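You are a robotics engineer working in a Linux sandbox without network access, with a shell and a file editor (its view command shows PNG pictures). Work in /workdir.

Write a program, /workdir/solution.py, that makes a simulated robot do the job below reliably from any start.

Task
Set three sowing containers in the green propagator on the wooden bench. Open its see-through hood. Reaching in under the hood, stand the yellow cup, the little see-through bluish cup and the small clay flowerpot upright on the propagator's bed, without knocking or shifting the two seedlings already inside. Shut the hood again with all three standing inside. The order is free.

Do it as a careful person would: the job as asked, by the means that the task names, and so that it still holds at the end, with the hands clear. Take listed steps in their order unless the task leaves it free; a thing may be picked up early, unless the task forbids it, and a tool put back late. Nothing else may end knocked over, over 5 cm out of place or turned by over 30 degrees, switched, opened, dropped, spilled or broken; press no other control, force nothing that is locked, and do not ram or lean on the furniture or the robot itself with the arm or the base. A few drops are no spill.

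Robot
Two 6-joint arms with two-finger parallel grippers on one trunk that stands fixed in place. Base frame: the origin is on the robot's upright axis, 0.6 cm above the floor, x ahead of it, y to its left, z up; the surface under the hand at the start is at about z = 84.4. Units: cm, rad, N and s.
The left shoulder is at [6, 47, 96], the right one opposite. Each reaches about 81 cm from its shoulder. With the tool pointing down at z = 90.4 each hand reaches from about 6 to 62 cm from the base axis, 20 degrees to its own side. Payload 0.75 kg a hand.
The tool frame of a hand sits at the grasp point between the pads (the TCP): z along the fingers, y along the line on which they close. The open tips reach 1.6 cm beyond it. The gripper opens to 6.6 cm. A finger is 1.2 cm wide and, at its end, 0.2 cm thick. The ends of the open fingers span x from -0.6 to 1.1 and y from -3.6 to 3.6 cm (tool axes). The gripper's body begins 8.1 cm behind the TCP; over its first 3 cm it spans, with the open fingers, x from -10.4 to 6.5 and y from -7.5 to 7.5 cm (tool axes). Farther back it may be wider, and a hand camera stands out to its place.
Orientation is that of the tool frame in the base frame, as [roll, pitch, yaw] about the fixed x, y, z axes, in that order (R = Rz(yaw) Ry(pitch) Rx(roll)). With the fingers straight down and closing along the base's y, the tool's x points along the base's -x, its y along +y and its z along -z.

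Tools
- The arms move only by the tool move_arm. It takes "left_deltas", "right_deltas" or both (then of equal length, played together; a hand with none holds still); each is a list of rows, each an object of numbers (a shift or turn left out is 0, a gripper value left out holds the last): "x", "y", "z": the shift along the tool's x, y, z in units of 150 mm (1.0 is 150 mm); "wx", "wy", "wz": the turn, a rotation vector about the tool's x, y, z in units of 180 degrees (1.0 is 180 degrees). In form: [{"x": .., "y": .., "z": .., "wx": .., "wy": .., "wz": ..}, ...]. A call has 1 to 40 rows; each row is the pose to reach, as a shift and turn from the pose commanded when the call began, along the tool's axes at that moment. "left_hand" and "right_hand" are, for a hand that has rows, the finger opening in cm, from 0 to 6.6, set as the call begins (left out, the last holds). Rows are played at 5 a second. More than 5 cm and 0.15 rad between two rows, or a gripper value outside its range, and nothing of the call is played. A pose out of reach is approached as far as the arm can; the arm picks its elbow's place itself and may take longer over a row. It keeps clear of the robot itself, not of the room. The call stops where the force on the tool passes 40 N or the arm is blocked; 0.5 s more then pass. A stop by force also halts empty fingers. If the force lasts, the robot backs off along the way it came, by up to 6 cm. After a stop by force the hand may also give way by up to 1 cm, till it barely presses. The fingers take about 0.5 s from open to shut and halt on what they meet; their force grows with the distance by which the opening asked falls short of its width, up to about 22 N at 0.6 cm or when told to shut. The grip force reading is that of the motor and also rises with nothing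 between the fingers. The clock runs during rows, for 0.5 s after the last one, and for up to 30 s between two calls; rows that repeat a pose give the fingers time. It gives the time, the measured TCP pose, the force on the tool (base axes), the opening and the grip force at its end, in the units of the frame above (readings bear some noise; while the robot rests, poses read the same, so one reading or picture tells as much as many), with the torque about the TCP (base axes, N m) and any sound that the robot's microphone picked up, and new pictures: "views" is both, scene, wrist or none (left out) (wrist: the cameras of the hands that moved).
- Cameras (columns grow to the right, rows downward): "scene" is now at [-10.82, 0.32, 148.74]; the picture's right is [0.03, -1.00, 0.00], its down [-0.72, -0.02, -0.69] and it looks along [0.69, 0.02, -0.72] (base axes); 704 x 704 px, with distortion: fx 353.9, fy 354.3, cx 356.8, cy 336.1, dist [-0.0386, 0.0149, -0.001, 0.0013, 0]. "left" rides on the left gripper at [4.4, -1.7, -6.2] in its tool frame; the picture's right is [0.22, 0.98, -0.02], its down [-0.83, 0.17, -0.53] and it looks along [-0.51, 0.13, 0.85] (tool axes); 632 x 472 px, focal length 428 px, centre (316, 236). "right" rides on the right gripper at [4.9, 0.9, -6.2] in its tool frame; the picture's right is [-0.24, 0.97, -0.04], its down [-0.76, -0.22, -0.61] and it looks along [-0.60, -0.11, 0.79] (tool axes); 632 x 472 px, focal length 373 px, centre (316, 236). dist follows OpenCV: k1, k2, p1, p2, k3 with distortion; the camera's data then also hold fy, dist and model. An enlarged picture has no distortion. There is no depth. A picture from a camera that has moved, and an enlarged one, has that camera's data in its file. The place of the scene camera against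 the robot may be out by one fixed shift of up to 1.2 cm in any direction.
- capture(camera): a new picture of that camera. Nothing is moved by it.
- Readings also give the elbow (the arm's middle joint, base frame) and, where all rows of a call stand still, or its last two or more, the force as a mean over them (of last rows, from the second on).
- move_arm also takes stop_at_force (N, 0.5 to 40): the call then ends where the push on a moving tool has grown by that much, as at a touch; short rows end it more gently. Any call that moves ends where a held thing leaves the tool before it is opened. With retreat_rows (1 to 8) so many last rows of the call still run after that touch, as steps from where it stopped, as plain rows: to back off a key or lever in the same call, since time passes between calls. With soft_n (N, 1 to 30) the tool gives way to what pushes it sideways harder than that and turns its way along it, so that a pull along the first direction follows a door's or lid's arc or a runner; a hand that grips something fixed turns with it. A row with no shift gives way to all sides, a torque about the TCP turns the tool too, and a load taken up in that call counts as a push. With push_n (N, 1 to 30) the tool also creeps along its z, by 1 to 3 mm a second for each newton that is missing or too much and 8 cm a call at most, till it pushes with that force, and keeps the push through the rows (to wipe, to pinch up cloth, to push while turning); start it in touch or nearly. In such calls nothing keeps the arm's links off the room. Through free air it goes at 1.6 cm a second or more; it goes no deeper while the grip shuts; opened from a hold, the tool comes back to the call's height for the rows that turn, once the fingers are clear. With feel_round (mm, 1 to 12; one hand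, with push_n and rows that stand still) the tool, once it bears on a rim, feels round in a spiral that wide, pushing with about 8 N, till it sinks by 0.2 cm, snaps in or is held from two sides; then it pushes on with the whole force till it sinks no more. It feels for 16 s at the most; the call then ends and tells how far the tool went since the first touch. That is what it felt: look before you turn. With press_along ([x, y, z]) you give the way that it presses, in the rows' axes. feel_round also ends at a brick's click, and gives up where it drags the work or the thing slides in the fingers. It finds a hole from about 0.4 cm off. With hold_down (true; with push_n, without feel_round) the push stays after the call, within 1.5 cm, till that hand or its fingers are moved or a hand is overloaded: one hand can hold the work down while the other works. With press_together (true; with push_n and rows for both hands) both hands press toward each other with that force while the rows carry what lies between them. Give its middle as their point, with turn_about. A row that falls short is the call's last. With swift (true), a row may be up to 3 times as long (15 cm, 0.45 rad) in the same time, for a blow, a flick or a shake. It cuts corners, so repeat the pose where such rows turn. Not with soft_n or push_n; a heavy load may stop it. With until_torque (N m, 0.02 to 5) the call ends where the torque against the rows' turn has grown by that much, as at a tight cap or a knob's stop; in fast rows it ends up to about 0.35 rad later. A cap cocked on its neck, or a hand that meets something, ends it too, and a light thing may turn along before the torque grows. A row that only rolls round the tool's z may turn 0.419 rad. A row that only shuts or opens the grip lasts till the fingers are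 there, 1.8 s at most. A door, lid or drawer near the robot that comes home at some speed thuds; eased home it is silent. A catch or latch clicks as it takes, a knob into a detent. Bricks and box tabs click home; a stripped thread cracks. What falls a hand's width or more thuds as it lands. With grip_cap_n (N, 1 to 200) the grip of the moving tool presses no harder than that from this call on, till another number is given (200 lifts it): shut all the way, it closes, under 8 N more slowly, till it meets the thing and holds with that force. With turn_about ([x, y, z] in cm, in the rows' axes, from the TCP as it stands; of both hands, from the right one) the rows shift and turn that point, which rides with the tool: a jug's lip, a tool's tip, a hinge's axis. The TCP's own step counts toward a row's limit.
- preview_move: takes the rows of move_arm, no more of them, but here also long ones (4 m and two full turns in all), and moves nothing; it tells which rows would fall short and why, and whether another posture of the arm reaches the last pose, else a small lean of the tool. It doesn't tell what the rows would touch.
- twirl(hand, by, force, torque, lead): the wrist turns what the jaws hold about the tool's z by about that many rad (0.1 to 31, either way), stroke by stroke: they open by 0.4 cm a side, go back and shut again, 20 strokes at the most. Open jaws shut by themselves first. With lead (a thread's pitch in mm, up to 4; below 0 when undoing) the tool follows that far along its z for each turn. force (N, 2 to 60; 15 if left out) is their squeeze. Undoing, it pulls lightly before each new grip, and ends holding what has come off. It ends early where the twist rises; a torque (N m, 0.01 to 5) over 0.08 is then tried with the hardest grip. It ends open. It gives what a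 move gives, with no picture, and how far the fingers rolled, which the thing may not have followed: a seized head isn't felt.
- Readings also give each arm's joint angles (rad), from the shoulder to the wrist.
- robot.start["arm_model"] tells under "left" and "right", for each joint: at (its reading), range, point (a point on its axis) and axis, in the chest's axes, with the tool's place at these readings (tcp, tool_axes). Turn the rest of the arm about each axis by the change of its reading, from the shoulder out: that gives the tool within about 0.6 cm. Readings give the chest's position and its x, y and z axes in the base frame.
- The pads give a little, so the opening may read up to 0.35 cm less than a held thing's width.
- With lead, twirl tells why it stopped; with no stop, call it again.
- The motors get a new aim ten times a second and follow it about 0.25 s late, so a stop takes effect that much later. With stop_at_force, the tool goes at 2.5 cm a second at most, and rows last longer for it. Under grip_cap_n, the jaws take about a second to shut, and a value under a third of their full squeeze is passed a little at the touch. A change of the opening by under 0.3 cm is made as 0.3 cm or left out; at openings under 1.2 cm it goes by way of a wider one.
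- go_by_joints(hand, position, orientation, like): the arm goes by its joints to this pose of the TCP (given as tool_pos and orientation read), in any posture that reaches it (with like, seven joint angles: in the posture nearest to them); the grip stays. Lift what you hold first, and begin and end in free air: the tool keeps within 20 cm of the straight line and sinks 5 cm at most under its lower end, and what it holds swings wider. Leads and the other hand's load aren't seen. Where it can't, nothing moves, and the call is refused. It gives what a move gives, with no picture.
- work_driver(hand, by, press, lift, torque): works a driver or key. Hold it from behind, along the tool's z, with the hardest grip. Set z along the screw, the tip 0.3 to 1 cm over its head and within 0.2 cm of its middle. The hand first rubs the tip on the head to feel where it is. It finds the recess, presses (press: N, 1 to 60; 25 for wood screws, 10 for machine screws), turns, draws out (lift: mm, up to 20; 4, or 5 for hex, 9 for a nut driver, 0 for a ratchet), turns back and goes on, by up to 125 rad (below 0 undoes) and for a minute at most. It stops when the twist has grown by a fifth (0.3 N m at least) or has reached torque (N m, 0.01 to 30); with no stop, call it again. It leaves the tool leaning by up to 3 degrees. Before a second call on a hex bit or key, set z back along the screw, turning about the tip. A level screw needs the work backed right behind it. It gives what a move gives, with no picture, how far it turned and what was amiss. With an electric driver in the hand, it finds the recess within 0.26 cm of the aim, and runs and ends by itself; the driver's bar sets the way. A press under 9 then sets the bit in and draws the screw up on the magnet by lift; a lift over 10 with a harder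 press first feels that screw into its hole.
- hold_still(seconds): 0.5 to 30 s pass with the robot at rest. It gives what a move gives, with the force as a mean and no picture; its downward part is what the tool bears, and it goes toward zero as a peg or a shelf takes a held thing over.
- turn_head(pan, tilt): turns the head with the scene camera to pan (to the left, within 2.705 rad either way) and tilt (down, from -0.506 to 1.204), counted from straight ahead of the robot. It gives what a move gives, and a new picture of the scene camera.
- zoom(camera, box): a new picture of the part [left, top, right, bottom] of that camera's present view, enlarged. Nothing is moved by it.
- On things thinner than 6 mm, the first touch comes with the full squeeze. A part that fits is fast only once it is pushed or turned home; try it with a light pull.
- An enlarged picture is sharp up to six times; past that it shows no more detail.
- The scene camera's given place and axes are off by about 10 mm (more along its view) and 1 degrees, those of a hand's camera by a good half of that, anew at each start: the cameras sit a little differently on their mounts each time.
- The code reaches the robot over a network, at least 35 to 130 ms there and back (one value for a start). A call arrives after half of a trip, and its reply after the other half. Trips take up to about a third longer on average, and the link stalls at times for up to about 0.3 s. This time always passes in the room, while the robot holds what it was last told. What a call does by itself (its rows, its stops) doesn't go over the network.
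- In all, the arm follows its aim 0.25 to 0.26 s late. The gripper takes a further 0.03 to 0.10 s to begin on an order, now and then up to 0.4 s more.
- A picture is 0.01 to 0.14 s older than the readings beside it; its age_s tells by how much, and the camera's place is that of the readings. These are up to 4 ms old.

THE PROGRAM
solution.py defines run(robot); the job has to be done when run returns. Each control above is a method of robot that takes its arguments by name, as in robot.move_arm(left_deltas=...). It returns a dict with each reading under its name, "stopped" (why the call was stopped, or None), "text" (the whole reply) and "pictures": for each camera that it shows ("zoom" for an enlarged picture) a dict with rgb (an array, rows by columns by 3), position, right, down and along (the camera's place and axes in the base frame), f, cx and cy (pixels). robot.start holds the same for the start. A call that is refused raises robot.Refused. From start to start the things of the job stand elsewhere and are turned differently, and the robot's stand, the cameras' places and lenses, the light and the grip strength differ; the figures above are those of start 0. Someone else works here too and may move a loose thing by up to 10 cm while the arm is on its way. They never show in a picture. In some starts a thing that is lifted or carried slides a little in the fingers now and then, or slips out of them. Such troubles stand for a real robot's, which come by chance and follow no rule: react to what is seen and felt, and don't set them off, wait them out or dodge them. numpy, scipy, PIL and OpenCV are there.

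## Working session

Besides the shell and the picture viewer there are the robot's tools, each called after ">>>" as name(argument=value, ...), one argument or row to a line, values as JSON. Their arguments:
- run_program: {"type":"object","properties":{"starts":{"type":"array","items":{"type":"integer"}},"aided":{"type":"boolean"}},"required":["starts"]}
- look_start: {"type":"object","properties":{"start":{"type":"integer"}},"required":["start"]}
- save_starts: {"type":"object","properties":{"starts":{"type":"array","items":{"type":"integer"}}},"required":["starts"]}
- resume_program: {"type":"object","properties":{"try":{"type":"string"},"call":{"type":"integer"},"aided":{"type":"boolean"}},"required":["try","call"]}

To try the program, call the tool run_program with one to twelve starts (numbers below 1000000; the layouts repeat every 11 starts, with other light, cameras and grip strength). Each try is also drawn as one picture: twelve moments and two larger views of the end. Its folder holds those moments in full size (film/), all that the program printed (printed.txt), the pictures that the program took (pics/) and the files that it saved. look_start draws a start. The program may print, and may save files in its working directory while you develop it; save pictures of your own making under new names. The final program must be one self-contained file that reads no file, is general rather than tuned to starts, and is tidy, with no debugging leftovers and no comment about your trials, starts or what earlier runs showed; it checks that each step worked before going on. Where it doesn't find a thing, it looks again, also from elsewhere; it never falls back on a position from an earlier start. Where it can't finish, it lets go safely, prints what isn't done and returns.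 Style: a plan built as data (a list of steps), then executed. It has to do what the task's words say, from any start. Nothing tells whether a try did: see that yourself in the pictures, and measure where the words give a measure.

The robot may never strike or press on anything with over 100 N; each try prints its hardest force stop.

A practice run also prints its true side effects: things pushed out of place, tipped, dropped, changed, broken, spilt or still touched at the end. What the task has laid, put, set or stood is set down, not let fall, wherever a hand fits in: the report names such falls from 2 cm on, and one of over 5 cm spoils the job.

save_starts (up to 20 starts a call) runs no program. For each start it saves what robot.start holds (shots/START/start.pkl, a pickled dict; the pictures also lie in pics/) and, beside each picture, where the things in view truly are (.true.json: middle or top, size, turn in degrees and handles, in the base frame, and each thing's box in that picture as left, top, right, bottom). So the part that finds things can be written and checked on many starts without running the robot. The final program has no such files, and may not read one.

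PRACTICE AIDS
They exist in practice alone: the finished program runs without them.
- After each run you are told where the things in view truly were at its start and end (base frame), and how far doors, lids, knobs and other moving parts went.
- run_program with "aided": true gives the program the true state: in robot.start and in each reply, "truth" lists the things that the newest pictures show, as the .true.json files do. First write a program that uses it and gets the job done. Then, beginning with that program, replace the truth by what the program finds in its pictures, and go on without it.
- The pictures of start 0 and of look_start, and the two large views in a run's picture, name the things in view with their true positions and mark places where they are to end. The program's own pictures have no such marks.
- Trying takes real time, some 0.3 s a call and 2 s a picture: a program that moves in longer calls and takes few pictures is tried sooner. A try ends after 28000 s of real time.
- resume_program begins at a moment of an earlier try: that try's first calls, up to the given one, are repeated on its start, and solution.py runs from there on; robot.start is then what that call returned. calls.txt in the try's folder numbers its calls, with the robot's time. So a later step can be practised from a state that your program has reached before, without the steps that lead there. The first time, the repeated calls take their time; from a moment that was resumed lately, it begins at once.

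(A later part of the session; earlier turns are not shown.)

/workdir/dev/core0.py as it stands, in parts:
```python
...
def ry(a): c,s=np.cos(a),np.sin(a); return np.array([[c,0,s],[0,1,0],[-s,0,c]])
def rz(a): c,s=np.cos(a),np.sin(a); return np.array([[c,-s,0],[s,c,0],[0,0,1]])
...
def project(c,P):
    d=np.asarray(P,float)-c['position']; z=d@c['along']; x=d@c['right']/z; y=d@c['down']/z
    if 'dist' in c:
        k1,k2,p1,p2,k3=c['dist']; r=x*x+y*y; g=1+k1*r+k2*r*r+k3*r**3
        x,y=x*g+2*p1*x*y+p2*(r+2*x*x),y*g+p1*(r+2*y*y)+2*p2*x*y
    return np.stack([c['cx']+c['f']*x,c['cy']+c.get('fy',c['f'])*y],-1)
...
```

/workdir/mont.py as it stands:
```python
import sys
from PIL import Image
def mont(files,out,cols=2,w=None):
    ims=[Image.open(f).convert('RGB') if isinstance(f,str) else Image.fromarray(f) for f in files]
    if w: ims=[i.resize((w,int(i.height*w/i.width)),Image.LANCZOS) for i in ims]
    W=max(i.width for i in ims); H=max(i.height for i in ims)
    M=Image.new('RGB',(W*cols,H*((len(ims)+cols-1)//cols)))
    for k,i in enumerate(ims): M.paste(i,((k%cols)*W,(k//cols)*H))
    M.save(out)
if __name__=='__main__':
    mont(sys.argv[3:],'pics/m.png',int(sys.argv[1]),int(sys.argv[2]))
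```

>>> run_program(
  starts=[1,2,3,5],
  aided=true,
)

```text
start 1: the program ran to its end; ended at 22 s after 10 calls; force stops 0; side effects: none; picture: runs/004_start1/film.png
truly, at the start (base frame, cm): propagator hood middle [36.7, 74.3, 99.8], turned to -0.0 degrees (shut 0.0, open 48.0); dosing cup middle [39.0, 48.2, 87.9], turned 149.0 degrees; propagator bed top [36.9, 74.3, 89.8], turned -83.0 degrees; yellow drinking cup middle [61.7, 34.7, 89.9], turned 15.0 degrees; small clay flowerpot middle [72.4, 53.2, 88.1], turned 165.0 degrees; basil seedling middle [31.5, 89.8, 93.1], turned 83.0 degrees; mint seedling middle [33.4, 78.3, 93.1], turned -16.0 degrees; limewash pot middle [42.9, -56.9, 87.8], turned -83.0 degrees; bean seed tub middle [46.5, -37.3, 89.8], turned -83.0 degrees; label drawer middle [36.3, 44.8, 71.2], slid to 0.0 (shut 0.0, open 28.8)
truly, at the end (base frame, cm): propagator hood middle [36.7, 74.3, 99.8], turned to -0.0 degrees (shut 0.0, open 48.0); dosing cup middle [39.0, 48.2, 87.9], turned 149.0 degrees; propagator bed top [36.9, 74.3, 89.8], turned -83.0 degrees; yellow drinking cup middle [61.7, 34.7, 89.9], turned 15.0 degrees; small clay flowerpot middle [72.4, 53.2, 88.1], turned 165.0 degrees; basil seedling middle [31.5, 89.8, 93.1], turned 83.0 degrees; mint seedling middle [33.4, 78.3, 93.1], turned -16.0 degrees
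truly, parts that move: propagator hood turns from 0 (shut) to 48 (open) degrees: -0 at the start, -0 to -0 on the way, -0 at the end; label drawer slides from 0 (shut) to 288 (open) mm: 0 at the start, 0 to 0 on the way, 0 at the end
left t 10.3 cmd [  6.   28.  101.4] err [ 0.13 -0.03 -0.05] rot [ 0.8 -0.8  0.1] q [-1.58 -1.39  2.84  0.03  0.61 -0.02] dq [-0.63  0.8  -0.52  1.72  0.52 -0.97] F [0.2, -6.7, 9.4] w 6.6 0.1
right t 20.4 cmd [  6.  -28.  101.4] err [0.21 0.05 0.02] rot [-0.8 -0.8 -0.4] q [ 1.62 -1.38  2.84 -0.1   0.61  0.09] dq [ 2.75  0.92 -0.57 -5.61  0.63  5.33] F [0.0, 5.2, 7.8] w 6.6 0.0

start 2: the program ran to its end; ended at 22 s after 10 calls; force stops 0; side effects: none; picture: runs/004_start2/film.png
truly, at the start (base frame, cm): propagator hood middle [40.8, 11.2, 100.2], turned to -0.0 degrees (shut 0.0, open 48.0); dosing cup middle [27.2, -13.6, 88.3], turned 140.0 degrees; yellow drinking cup middle [41.7, -37.4, 90.4], turned -98.0 degrees; small clay flowerpot middle [41.2, -24.0, 88.6], turned -26.0 degrees; basil seedling middle [46.6, 13.3, 93.4], turned -19.0 degrees; mint seedling middle [33.9, 13.7, 93.4], turned -106.0 degrees; pressure sprayer middle [39.6, -74.2, 96.9], turned -91.0 degrees; propagator switch middle [26.4, 25.5, 87.5], turned to -0.0 degrees (shut 0.0, open 40.0)
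truly, at the end (base frame, cm): propagator hood middle [40.8, 11.2, 100.2], turned to -0.0 degrees (shut 0.0, open 48.0); dosing cup middle [27.2, -13.6, 88.3], turned 140.0 degrees; propagator bed top [40.9, 11.2, 90.2], turned -91.0 degrees; yellow drinking cup middle [41.7, -37.4, 90.4], turned -98.0 degrees; small clay flowerpot middle [41.2, -24.0, 88.6], turned -26.0 degrees; basil seedling middle [46.6, 13.3, 93.4], turned -19.0 degrees; mint seedling middle [33.9, 13.7, 93.4], turned -106.0 degrees; propagator switch middle [26.4, 25.5, 87.5], turned to -0.0 degrees (shut 0.0, open 40.0); seed drawer middle [37.0, 23.3, 71.6], slid to 0.0 (shut 0.0, open 28.8); label drawer middle [36.3, -17.9, 71.6], slid to 0.0 (shut 0.0, open 28.8)
truly, parts that move: propagator hood turns from 0 (shut) to 48 (open) degrees: -0 at the start, -0 to -0 on the way, -0 at the end; propagator switch turns from 0 (shut) to 40 (open) degrees: -0 at the start, -0 to -0 on the way, -0 at the end; seed drawer slides from 0 (shut) to 288 (open) mm: 0 at the start, 0 to 0 on the way, 0 at the end; label drawer slides from 0 (shut) to 288 (open) mm: 0 at the start, 0 to 0 on the way, 0 at the end
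left t 10.1 cmd [  6.   28.  101.4] err [ 0.22  0.08 -0.1 ] rot [ 1.1 -0.9  0.1] q [-1.54 -1.39  2.84 -0.03  0.62  0.05] dq [ 1.78  0.52 -0.4  -1.72  1.03  2.98] F [-1.0, -6.8, 8.4] w 6.59 0.2
right t 20.4 cmd [  6.  -28.  101.4] err [ 0.05 -0.01 -0.14] rot [-0.9 -0.5  0.2] q [ 1.54 -1.39  2.84  0.04  0.61 -0.05] dq [-1.43  0.69 -0.29  2.18  0.63 -2.98] F [-1.5, 5.9, 8.1] w 6.59 0.0

start 3: the program ran to its end; ended at 22 s after 10 calls; force stops 0; side effects: none; picture: runs/004_start3/film.png
truly, at the start (base frame, cm): propagator hood middle [53.7, 53.4, 101.4], turned to 9.4 degrees (shut 0.0, open 48.0); dosing cup middle [48.7, 29.8, 87.3], turned 108.0 degrees; propagator bed top [52.2, 53.6, 89.4], turned -96.0 degrees; yellow drinking cup middle [64.5, 17.4, 89.3], turned -166.0 degrees; small clay flowerpot middle [71.0, 28.8, 87.6], turned 165.0 degrees; basil seedling middle [52.0, 64.5, 92.5], turned 71.0 degrees; mint seedling middle [53.7, 53.2, 92.5], turned -11.0 degrees; bean seed tub middle [36.2, -57.4, 89.4], turned -96.0 degrees; sprayer vent button middle [56.3, -27.4, 106.1], slid to -0.0 (shut 0.0, open 0.5); sprayer plunger middle [61.3, -27.9, 111.5], slid to -0.0 (shut 0.0, open 10.0); propagator switch middle [39.0, 69.1, 86.7], turned to -0.0 degrees (shut 0.0, open 40.0); limewash pot middle [28.2, -75.6, 87.4], turned -96.0 degrees; pressure sprayer middle [60.5, -28.8, 96.1], turned -96.0 degrees; flour scoop middle [55.7, -63.5, 86.4], turned -96.0 degrees
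truly, at the end (base frame, cm): propagator hood middle [53.7, 53.4, 101.4], turned to 9.4 degrees (shut 0.0, open 48.0); dosing cup middle [48.7, 29.8, 87.3], turned 108.0 degrees; propagator bed top [52.2, 53.6, 89.4], turned -96.0 degrees; yellow drinking cup middle [64.5, 17.4, 89.3], turned -166.0 degrees; small clay flowerpot middle [71.0, 28.8, 87.6], turned 165.0 degrees; basil seedling middle [52.0, 64.5, 92.5], turned 71.0 degrees; mint seedling middle [53.7, 53.2, 92.5], turned -11.0 degrees
truly, parts that move: propagator hood turns from 0 (shut) to 48 (open) degrees: 9.4 at the start, 9.4 to 9.4 on the way, 9.4 at the end; sprayer vent button slides from 0 (shut) to 5 (open) mm: -0 at the start, -0 to -0 on the way, -0 at the end; sprayer plunger slides from 0 (shut) to 100 (open) mm: -0 at the start, -0 to -0 on the way, -0 at the end; propagator switch turns from 0 (shut) to 40 (open) degrees: -0 at the start, -0 to -0 on the way, -0 at the end
left t 10.2 cmd [  6.   28.  101.4] err [ 0.11  0.02 -0.08] rot [ 0.7 -0.6  0.2] q [-1.61 -1.39  2.84  0.07  0.61 -0.07] dq [-2.12  0.52 -0.29  4.18  0.74 -3.9 ] F [-0.9, -3.8, 7.4] w 6.6 0.0
right t 20.4 cmd [  6.  -28.  101.4] err [ 0.16 -0.   -0.18] rot [-0.9 -0.8 -0.2] q [ 1.58 -1.39  2.85 -0.04  0.61  0.03] dq [ 0.74  0.63 -0.17 -2.18  0.52  1.49] F [0.4, 5.6, 8.2] w 6.6 0.0

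start 5: the program ran to its end; ended at 22 s after 10 calls; force stops 0; side effects: none; picture: runs/004_start5/film.png
truly, at the start (base frame, cm): propagator hood middle [41.3, 15.7, 102.1], turned to 9.3 degrees (shut 0.0, open 48.0); dosing cup middle [30.1, -29.9, 88.3], turned -79.0 degrees; yellow drinking cup middle [45.4, -38.8, 90.4], turned -115.0 degrees; small clay flowerpot middle [39.9, -26.1, 88.5], turned -89.0 degrees; basil seedling middle [47.6, 31.8, 93.0], turned -45.0 degrees; mint seedling middle [46.0, 21.5, 93.0], turned -10.0 degrees; sprayer vent button middle [43.1, -64.3, 106.8], slid to -0.0 (shut 0.0, open 0.5); sprayer plunger middle [48.2, -64.3, 112.2], slid to -0.0 (shut 0.0, open 10.0); pressure sprayer middle [47.4, -65.3, 96.8], turned -90.0 degrees; sprayer thumb button middle [48.2, -73.3, 108.8], slid to -0.0 (shut 0.0, open 0.5); propagator switch middle [25.0, 29.7, 87.4], turned to -0.0 degrees (shut 0.0, open 40.0)
truly, at the end (base frame, cm): propagator hood middle [41.3, 15.7, 102.1], turned to 9.3 degrees (shut 0.0, open 48.0); dosing cup middle [30.1, -29.9, 88.3], turned -79.0 degrees; propagator bed top [39.8, 15.7, 90.1], turned -90.0 degrees; yellow drinking cup middle [45.4, -38.8, 90.4], turned -115.0 degrees; small clay flowerpot middle [39.9, -26.1, 88.5], turned -89.0 degrees; basil seedling middle [47.6, 31.8, 93.0], turned -45.0 degrees; mint seedling middle [46.0, 21.5, 93.0], turned -10.0 degrees; propagator switch middle [25.0, 29.7, 87.4], turned to -0.0 degrees (shut 0.0, open 40.0); seed drawer middle [35.7, 27.7, 71.5], slid to 0.0 (shut 0.0, open 28.8); label drawer middle [35.8, -13.5, 71.5], slid to 0.0 (shut 0.0, open 28.8)
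truly, parts that move: propagator hood turns from 0 (shut) to 48 (open) degrees: 9.3 at the start, 9.3 to 9.3 on the way, 9.3 at the end; sprayer vent button slides from 0 (shut) to 5 (open) mm: -0 at the start, -0 to -0 on the way, -0 at the end; sprayer plunger slides from 0 (shut) to 100 (open) mm: -0 at the start, -0 to -0 on the way, -0 at the end; sprayer thumb button slides from 0 (shut) to 5 (open) mm: -0 at the start, -0 to -0 on the way, -0 at the end; propagator switch turns from 0 (shut) to 40 (open) degrees: -0 at the start, -0 to -0 on the way, -0 at the end; seed drawer slides from 0 (shut) to 288 (open) mm: 0 at the start, 0 to 0 on the way, 0 at the end; label drawer slides from 0 (shut) to 288 (open) mm: 0 at the start, 0 to 0 on the way, 0 at the end
left t 10.2 cmd [  6.   28.  101.4] err [ 0.16  0.01 -0.14] rot [ 1.1 -0.9  0.2] q [-1.61 -1.39  2.84  0.08  0.61 -0.07] dq [-2.23  0.8  -0.4   4.58  0.8  -4.13] F [0.8, -8.1, 8.6] w 6.6 0.0
right t 20.3 cmd [  6.  -28.  101.4] err [ 0.07 -0.1  -0.17] rot [-0.9 -0.5  0.1] q [ 1.55 -1.4   2.84  0.02  0.61 -0.04] dq [-1.03  0.29 -0.29  1.32  0.8  -2.12] F [-0.1, 4.9, 7.9] w 6.6 0.1
```

```bash
cd /workdir && cat > dev/v2.py <<'E'
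import sys; sys.path.insert(0,'dev'); sys.path.insert(0,'.')
from core0 import *
from mont import mont
ims=[]
for s,k in ((1,'cam'),(1,'prop'),(3,'prop'),(2,'prop'),(1,'wide'),(3,'wide')):
    o=pickle.load(open(f'runs/004_start{s}/out.pkl','rb'))
    ims.append(o[k]['rgb'])
mont(ims,'pics/m.png',3)
E
python3 dev/v2.py
```

```text
(no output)
```

View /workdir/pics/m.png

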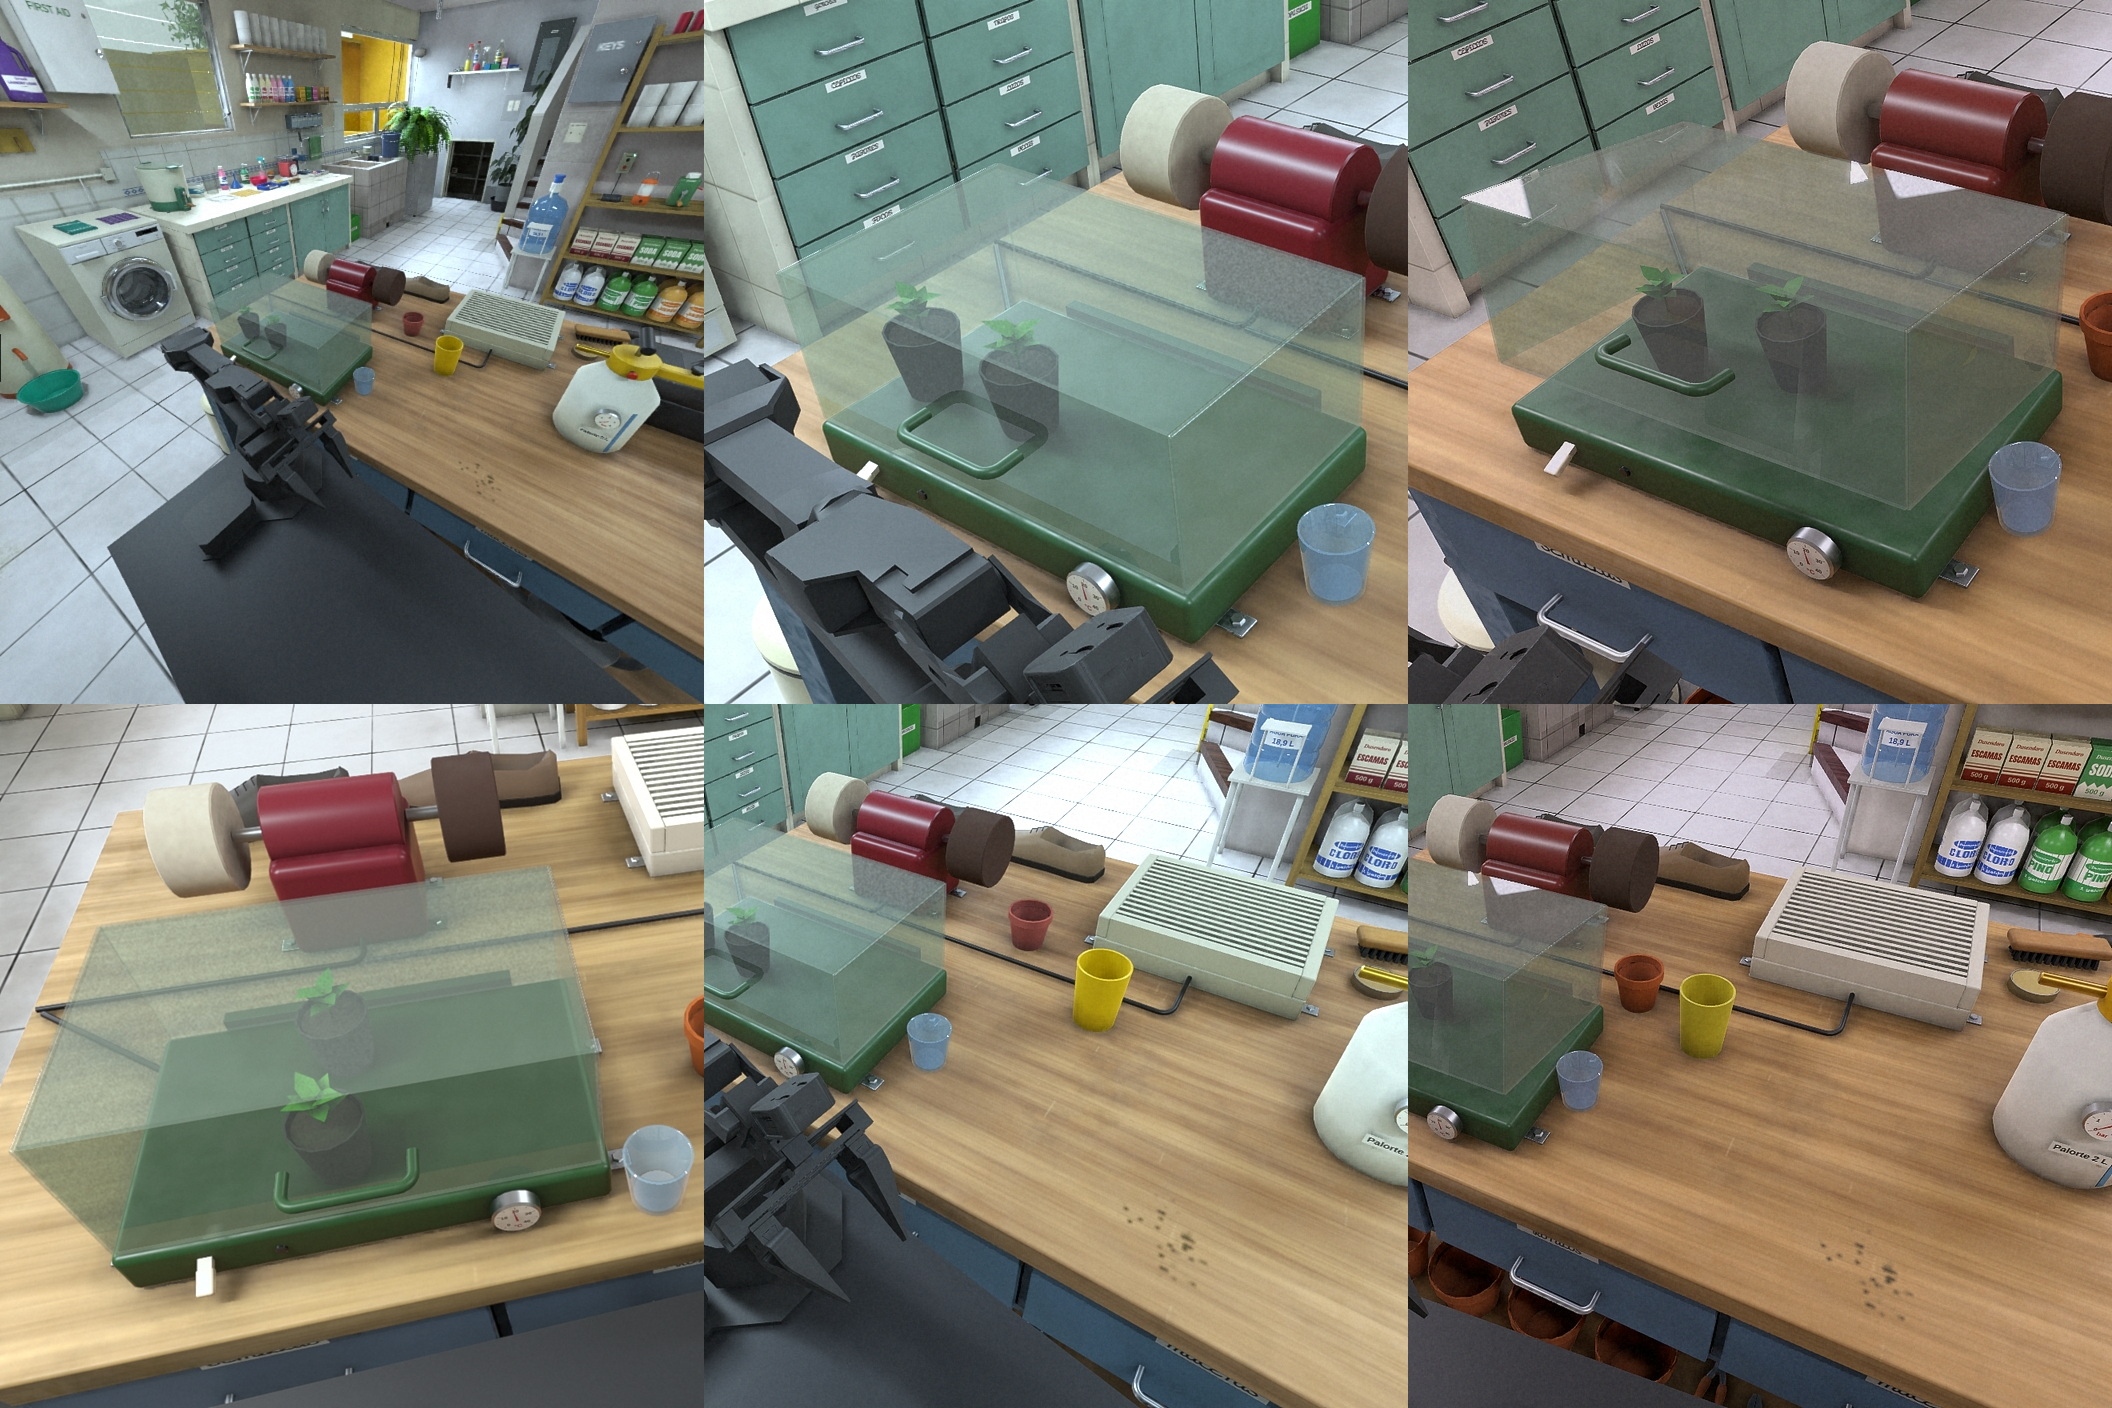

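```bash
cd /workdir && cat > dev/f1.py <<'E'
import sys; sys.path.insert(0,'dev'); sys.path.insert(0,'.')
from core0 import *
from mont import mont
from scipy.optimize import least_squares
from scipy.ndimage import map_coordinates
S=(1,2,3,5)
O={s:pickle.load(open(f'runs/004_start{s}/out.pkl','rb')) for s in S}
def frame(T):
    h=T['propagator hood']; d=np.array(h['pivot'])-h['handles'][0]; R=rz(np.arctan2(d[1],d[0]))
    return np.array(h['pivot'])-R@[12.8,0,6],R
def moved(c,v):
    R=Rotation.from_rotvec(v[3:]/100).as_matrix()
    return dict(c,position=c['position']+v[:3],right=R@c['right'],down=R@c['down'],along=R@c['along'])
def seg(a,b,n=20):
    a,b=np.array(a,float),np.array(b,float); t=np.linspace(.06,.94,n)[:,None]
    return np.c_[a+(b-a)*t,np.tile((b-a)/np.linalg.norm(b-a),(n,1))]
def circ(c,r,a0=0,a1=2*np.pi,n=30):
    a=np.linspace(a0,a1,n); return np.c_[c[0]+r*np.cos(a),c[1]+r*np.sin(a),c[2]+0*a,-np.sin(a),np.cos(a),0*a]
def rod(a,b,r,eye,n=12,sides=(1,-1)):
    s=seg(a,b,n); nn=np.cross(s[0,3:],eye-s[0,:3]); nn/=np.linalg.norm(nn)
    return np.vstack([s+np.r_[k*r*nn,0,0,0] for k in sides])
def cone(c,z0,r0,z1,r1,eye):
    d=eye[:2]-c[:2]; a=np.arctan2(d[1],d[0]); k=(r1-r0)/(z1-z0)
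    h=np.arccos(np.clip((r0+k*(eye[2]-c[2]-z0))/np.linalg.norm(d),-1,1))
    E=[circ(c+[0,0,z0],r0,a-h,a+h,16)]
    for s in (1,-1):
        u=np.array([np.cos(a+s*h),np.sin(a+s*h),0]); E.append(seg(c+u*r0+[0,0,z0],c+u*r1+[0,0,z1],12))
    return E
P0=dict(hf=-12.8,hb=12.8,hw=19.8,ht=24,hl=5.3,bf=13,bw=20,br=0.8,hy=5,hr=.5,
  d_b=.8,d_i=.93,d_s=1,y_b=.8,y_i=.92,y_s=1,c_b=.65,c_i=.87,c_z=.78,c_r=.88,c_s=1)
K=list(P0)
def model(s,k,p,eye):
    T=O[s]['T']
    if k=='prop':
        o,R=frame(T); e=R.T@(eye-o); H=ry(np.radians(T['propagator hood']['now'])); pv=np.array([12.8,0,6])
        f,b,w,t,l=[p[n] for n in ('hf','hb','hw','ht','hl')]
        eh=H.T@(e-pv)+pv
        E=np.vstack([seg([b,w,t],[b,-w,t]),seg([f,w,t],[b,w,t]),seg([f,w,t],[f,w,l]),seg([f,w,t],[f,-w,t]),seg([f,-w,t],[b,-w,t]),seg([f,-w,t],[f,-w,l]),seg([b,-w,t],[b,-w,l]),seg([f,w,l],[f,-w,l]),
           rod([-15.7,-4,12],[-15.7,4,12],p['hr'],eh)]+[rod([-15,y,12],[-13,y,12],p['hr'],eh,5) for y in (p['hy'],-p['hy'])])
        E=np.c_[(E[:,:3]-pv)@H.T+pv,E[:,3:]@H.T]
        r=p['br']; f=p['bf']-r; w=p['bw']-r
        B=[rod([-f,w,r],[-f,-w,r],r,e,30,(1,)),rod([-f,w,5-r],[-f,w,r],r,e,6,(1,))]
        if e[1]<-25: B+=[rod([-f,-w,r],[f,-w,r],r,e,20,(1,)),rod([f,-w,r],[f,-w,5-r],r,e,6,(1,))]
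        B+=[rod([f,-w,5-r],[f,w,5-r],r,e,20,(1,))[[0,1,18,19]],rod([f,w,5-r],[-f,w,5-r],r,e,20,(1,))]
        E=np.vstack([E]+B)
        return np.c_[E[:,:3]@R.T+o,E[:,3:]@R.T]
    t=T[k]; h=t['size'][2]; n={'d':'d','y':'y','s':'c'}[k[0]]; r=t['size'][0]/2*p[n+'_s']; c=np.array(t['centre'])-[0,0,h/2]
    E=[circ(c+[0,0,h],r),circ(c+[0,0,h],r*p[n+'_i'])]
    if n=='c': E+=cone(c,0,r*p['c_b'],h*p['c_z']*.8,r*(p['c_b']+.8*(p['c_r']-p['c_b'])),eye)+cone(c,h*p['c_z'],r,h,r,eye)
    else: E+=cone(c,0,r*p[n+'_b'],h,r,eye)
    return np.vstack(E)
KEYS=['prop','dosing cup','yellow drinking cup','small clay flowerpot']
def match(c,E,rng):
    im=cv2.GaussianBlur(c['rgb'].astype(np.float32),(0,0),1.0)
    u=project(c,E[:,:3]); t=project(c,E[:,:3]+.01*E[:,3:])-u; t/=np.linalg.norm(t,axis=1)[:,None]; n=np.c_[-t[:,1],t[:,0]]
    o=np.arange(-rng-1,rng+1.01,.5)
    pr=0
    for k in (-2,-1,0,1,2):
        g=(u[:,None]+n[:,None]*o[None,:,None]+k*t[:,None]).astype(np.float32)
        pr=pr+cv2.remap(im,g[...,0],g[...,1],cv2.INTER_LINEAR,borderMode=cv2.BORDER_REPLICATE)/5
    G=np.linalg.norm(pr[:,4:]-pr[:,:-4],axis=2); oo=o[2:-2]
    j=np.argmax(G*np.exp(-.5*(oo/rng/1.5)**2),1)
    return u+n*oo[j][:,None],n
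if __name__=='__main__':
  x=np.r_[[P0[k] for k in K],np.zeros(6*len(S))]
  pts={1:[(73,268),(467,435),(660,278),(296,164),(477,585),(122,413)],3:[(54,198),(501,330),(660,212),(282,122),(501,510),(95,367)],2:[(11,447),(597,338),(550,163),(100,223),(604,455),(112,546)]}
  def corners(s,p):
    T=O[s]['T']; o,R=frame(T); H=ry(np.radians(T['propagator hood']['now'])); pv=np.array([12.8,0,6]); f,b,w,t,l=p[:5]
    return ((np.array([[f,w,t],[f,-w,t],[b,-w,t],[b,w,t],[f,-w,l],[f,w,l]])-pv)@H.T+pv)@R.T+o
  S=(1,2,3); x=x[:-6]
  def r0(x): return np.concatenate([(project(moved(O[s]['prop'],x[len(K)+6*i:][:6]),corners(s,x))-pts[s]).ravel() for i,s in enumerate(S)]+[x[len(K):],(x[:len(K)]-[P0[k] for k in K])*.1,[(x[0]+x[1])*100,(x[4]-5.3)*100]])
  x=least_squares(r0,x).x; print(x[:5],x[len(K):].round(2),r0(x)[:36].round(1))
  for rng in (14,10,8,6,4,3,3,2,2,2):
    Mx={}
    for i,s in enumerate(S):
        for k in KEYS:
            c=moved(O[s][k],x[len(K)+6*i:][:6]); Mx[s,k]=match(c,model(s,k,dict(zip(K,x)),c['position']),rng if k!='prop' else min(rng,5))
    def res(x):
        out=[(x[:len(K)]-[P0[k] for k in K])*np.r_[[3]*10,[30 if rng<5 else 3000]*11]]
        for i,s in enumerate(S):
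            v=x[len(K)+6*i:][:6]; out.append(v)
            for k in KEYS:
                c=moved(O[s][k],v); m,n=Mx[s,k]
                out.append(((project(c,model(s,k,dict(zip(K,x)),c['position'])[:,:3])-m)*n).sum(1)*(1 if k=='prop' else .5))
        return np.concatenate(out)
    x=least_squares(res,x,loss='soft_l1',max_nfev=6).x
  print({k:round(float(v),3) for k,v in zip(K,x)},x[len(K):].reshape(-1,6).round(2),np.median(abs(res(x))))
  ims=[]
  for k in KEYS:
    row=[]
    for i,s in enumerate(S):
        c=moved(O[s][k],x[len(K)+6*i:][:6]); im=c['rgb'].copy()
        for u in project(c,model(s,k,dict(zip(K,x)),c['position'])[:,:3]): cv2.circle(im,tuple(int(round(v)) for v in u),1,(255,0,255),-1)
        row.append(im if k=='prop' else im[176:528,235:469])
    ims.append(row)
  mont(ims[0]+[np.hstack([ims[j][i] for j in (1,2,3)]) for i in range(3)],'pics/m.png',3)
  from PIL import Image; Image.open('pics/m.png').crop((0,100,2112,1056)).save('pics/m.png')
E
python3 dev/f1.py
```

```text
[-12.4985949   12.4986922   20.38472406  19.82785699   5.30007321] [-1.16 -0.69  0.56  0.62 -1.07 -0.33 -1.6  -0.22 -0.2   1.11 -1.9  -2.14  0.91  1.92 -1.18  0.91  1.54  0.27] [ 2.   0.4 -1.5 -2.  -1.5  0.3 -0.6 -1.4  2.5  3.4 -0.8 -0.9  0.1 -3.6 -0.1  4.  -1.8 -2.5  0.2 -0.6  0.3 -0.9  1.1  3.6  0.8  2.2 -1.7 -0.1  2.7  0.9 -2.5  1.5  0.9 -0.6 -0.5 -3.8]
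{'hf': -12.575, 'hb': 12.552, 'hw': 20.372, 'ht': 20.046, 'hl': 5.254, 'bf': 13.133, 'bw': 20.968, 'br': 0.957, 'hy': 5.021, 'hr': 0.002, 'd_b': 0.807, 'd_i': 1.0, 'd_s': 1.001, 'y_b': 0.785, 'y_i': 0.916, 'y_s': 1.0, 'c_b': 0.704, 'c_i': 0.897, 'c_z': 0.797, 'c_r': 0.925, 'c_s': 0.995} [[ 0.06  0.18  0.64  0.95  0.22 -0.56]
 [-0.51 -0.43  0.74  1.29 -0.38 -1.91]
 [ 0.75  2.56 -0.32 -0.28  1.76 -0.19]] 0.27661564695749685
```

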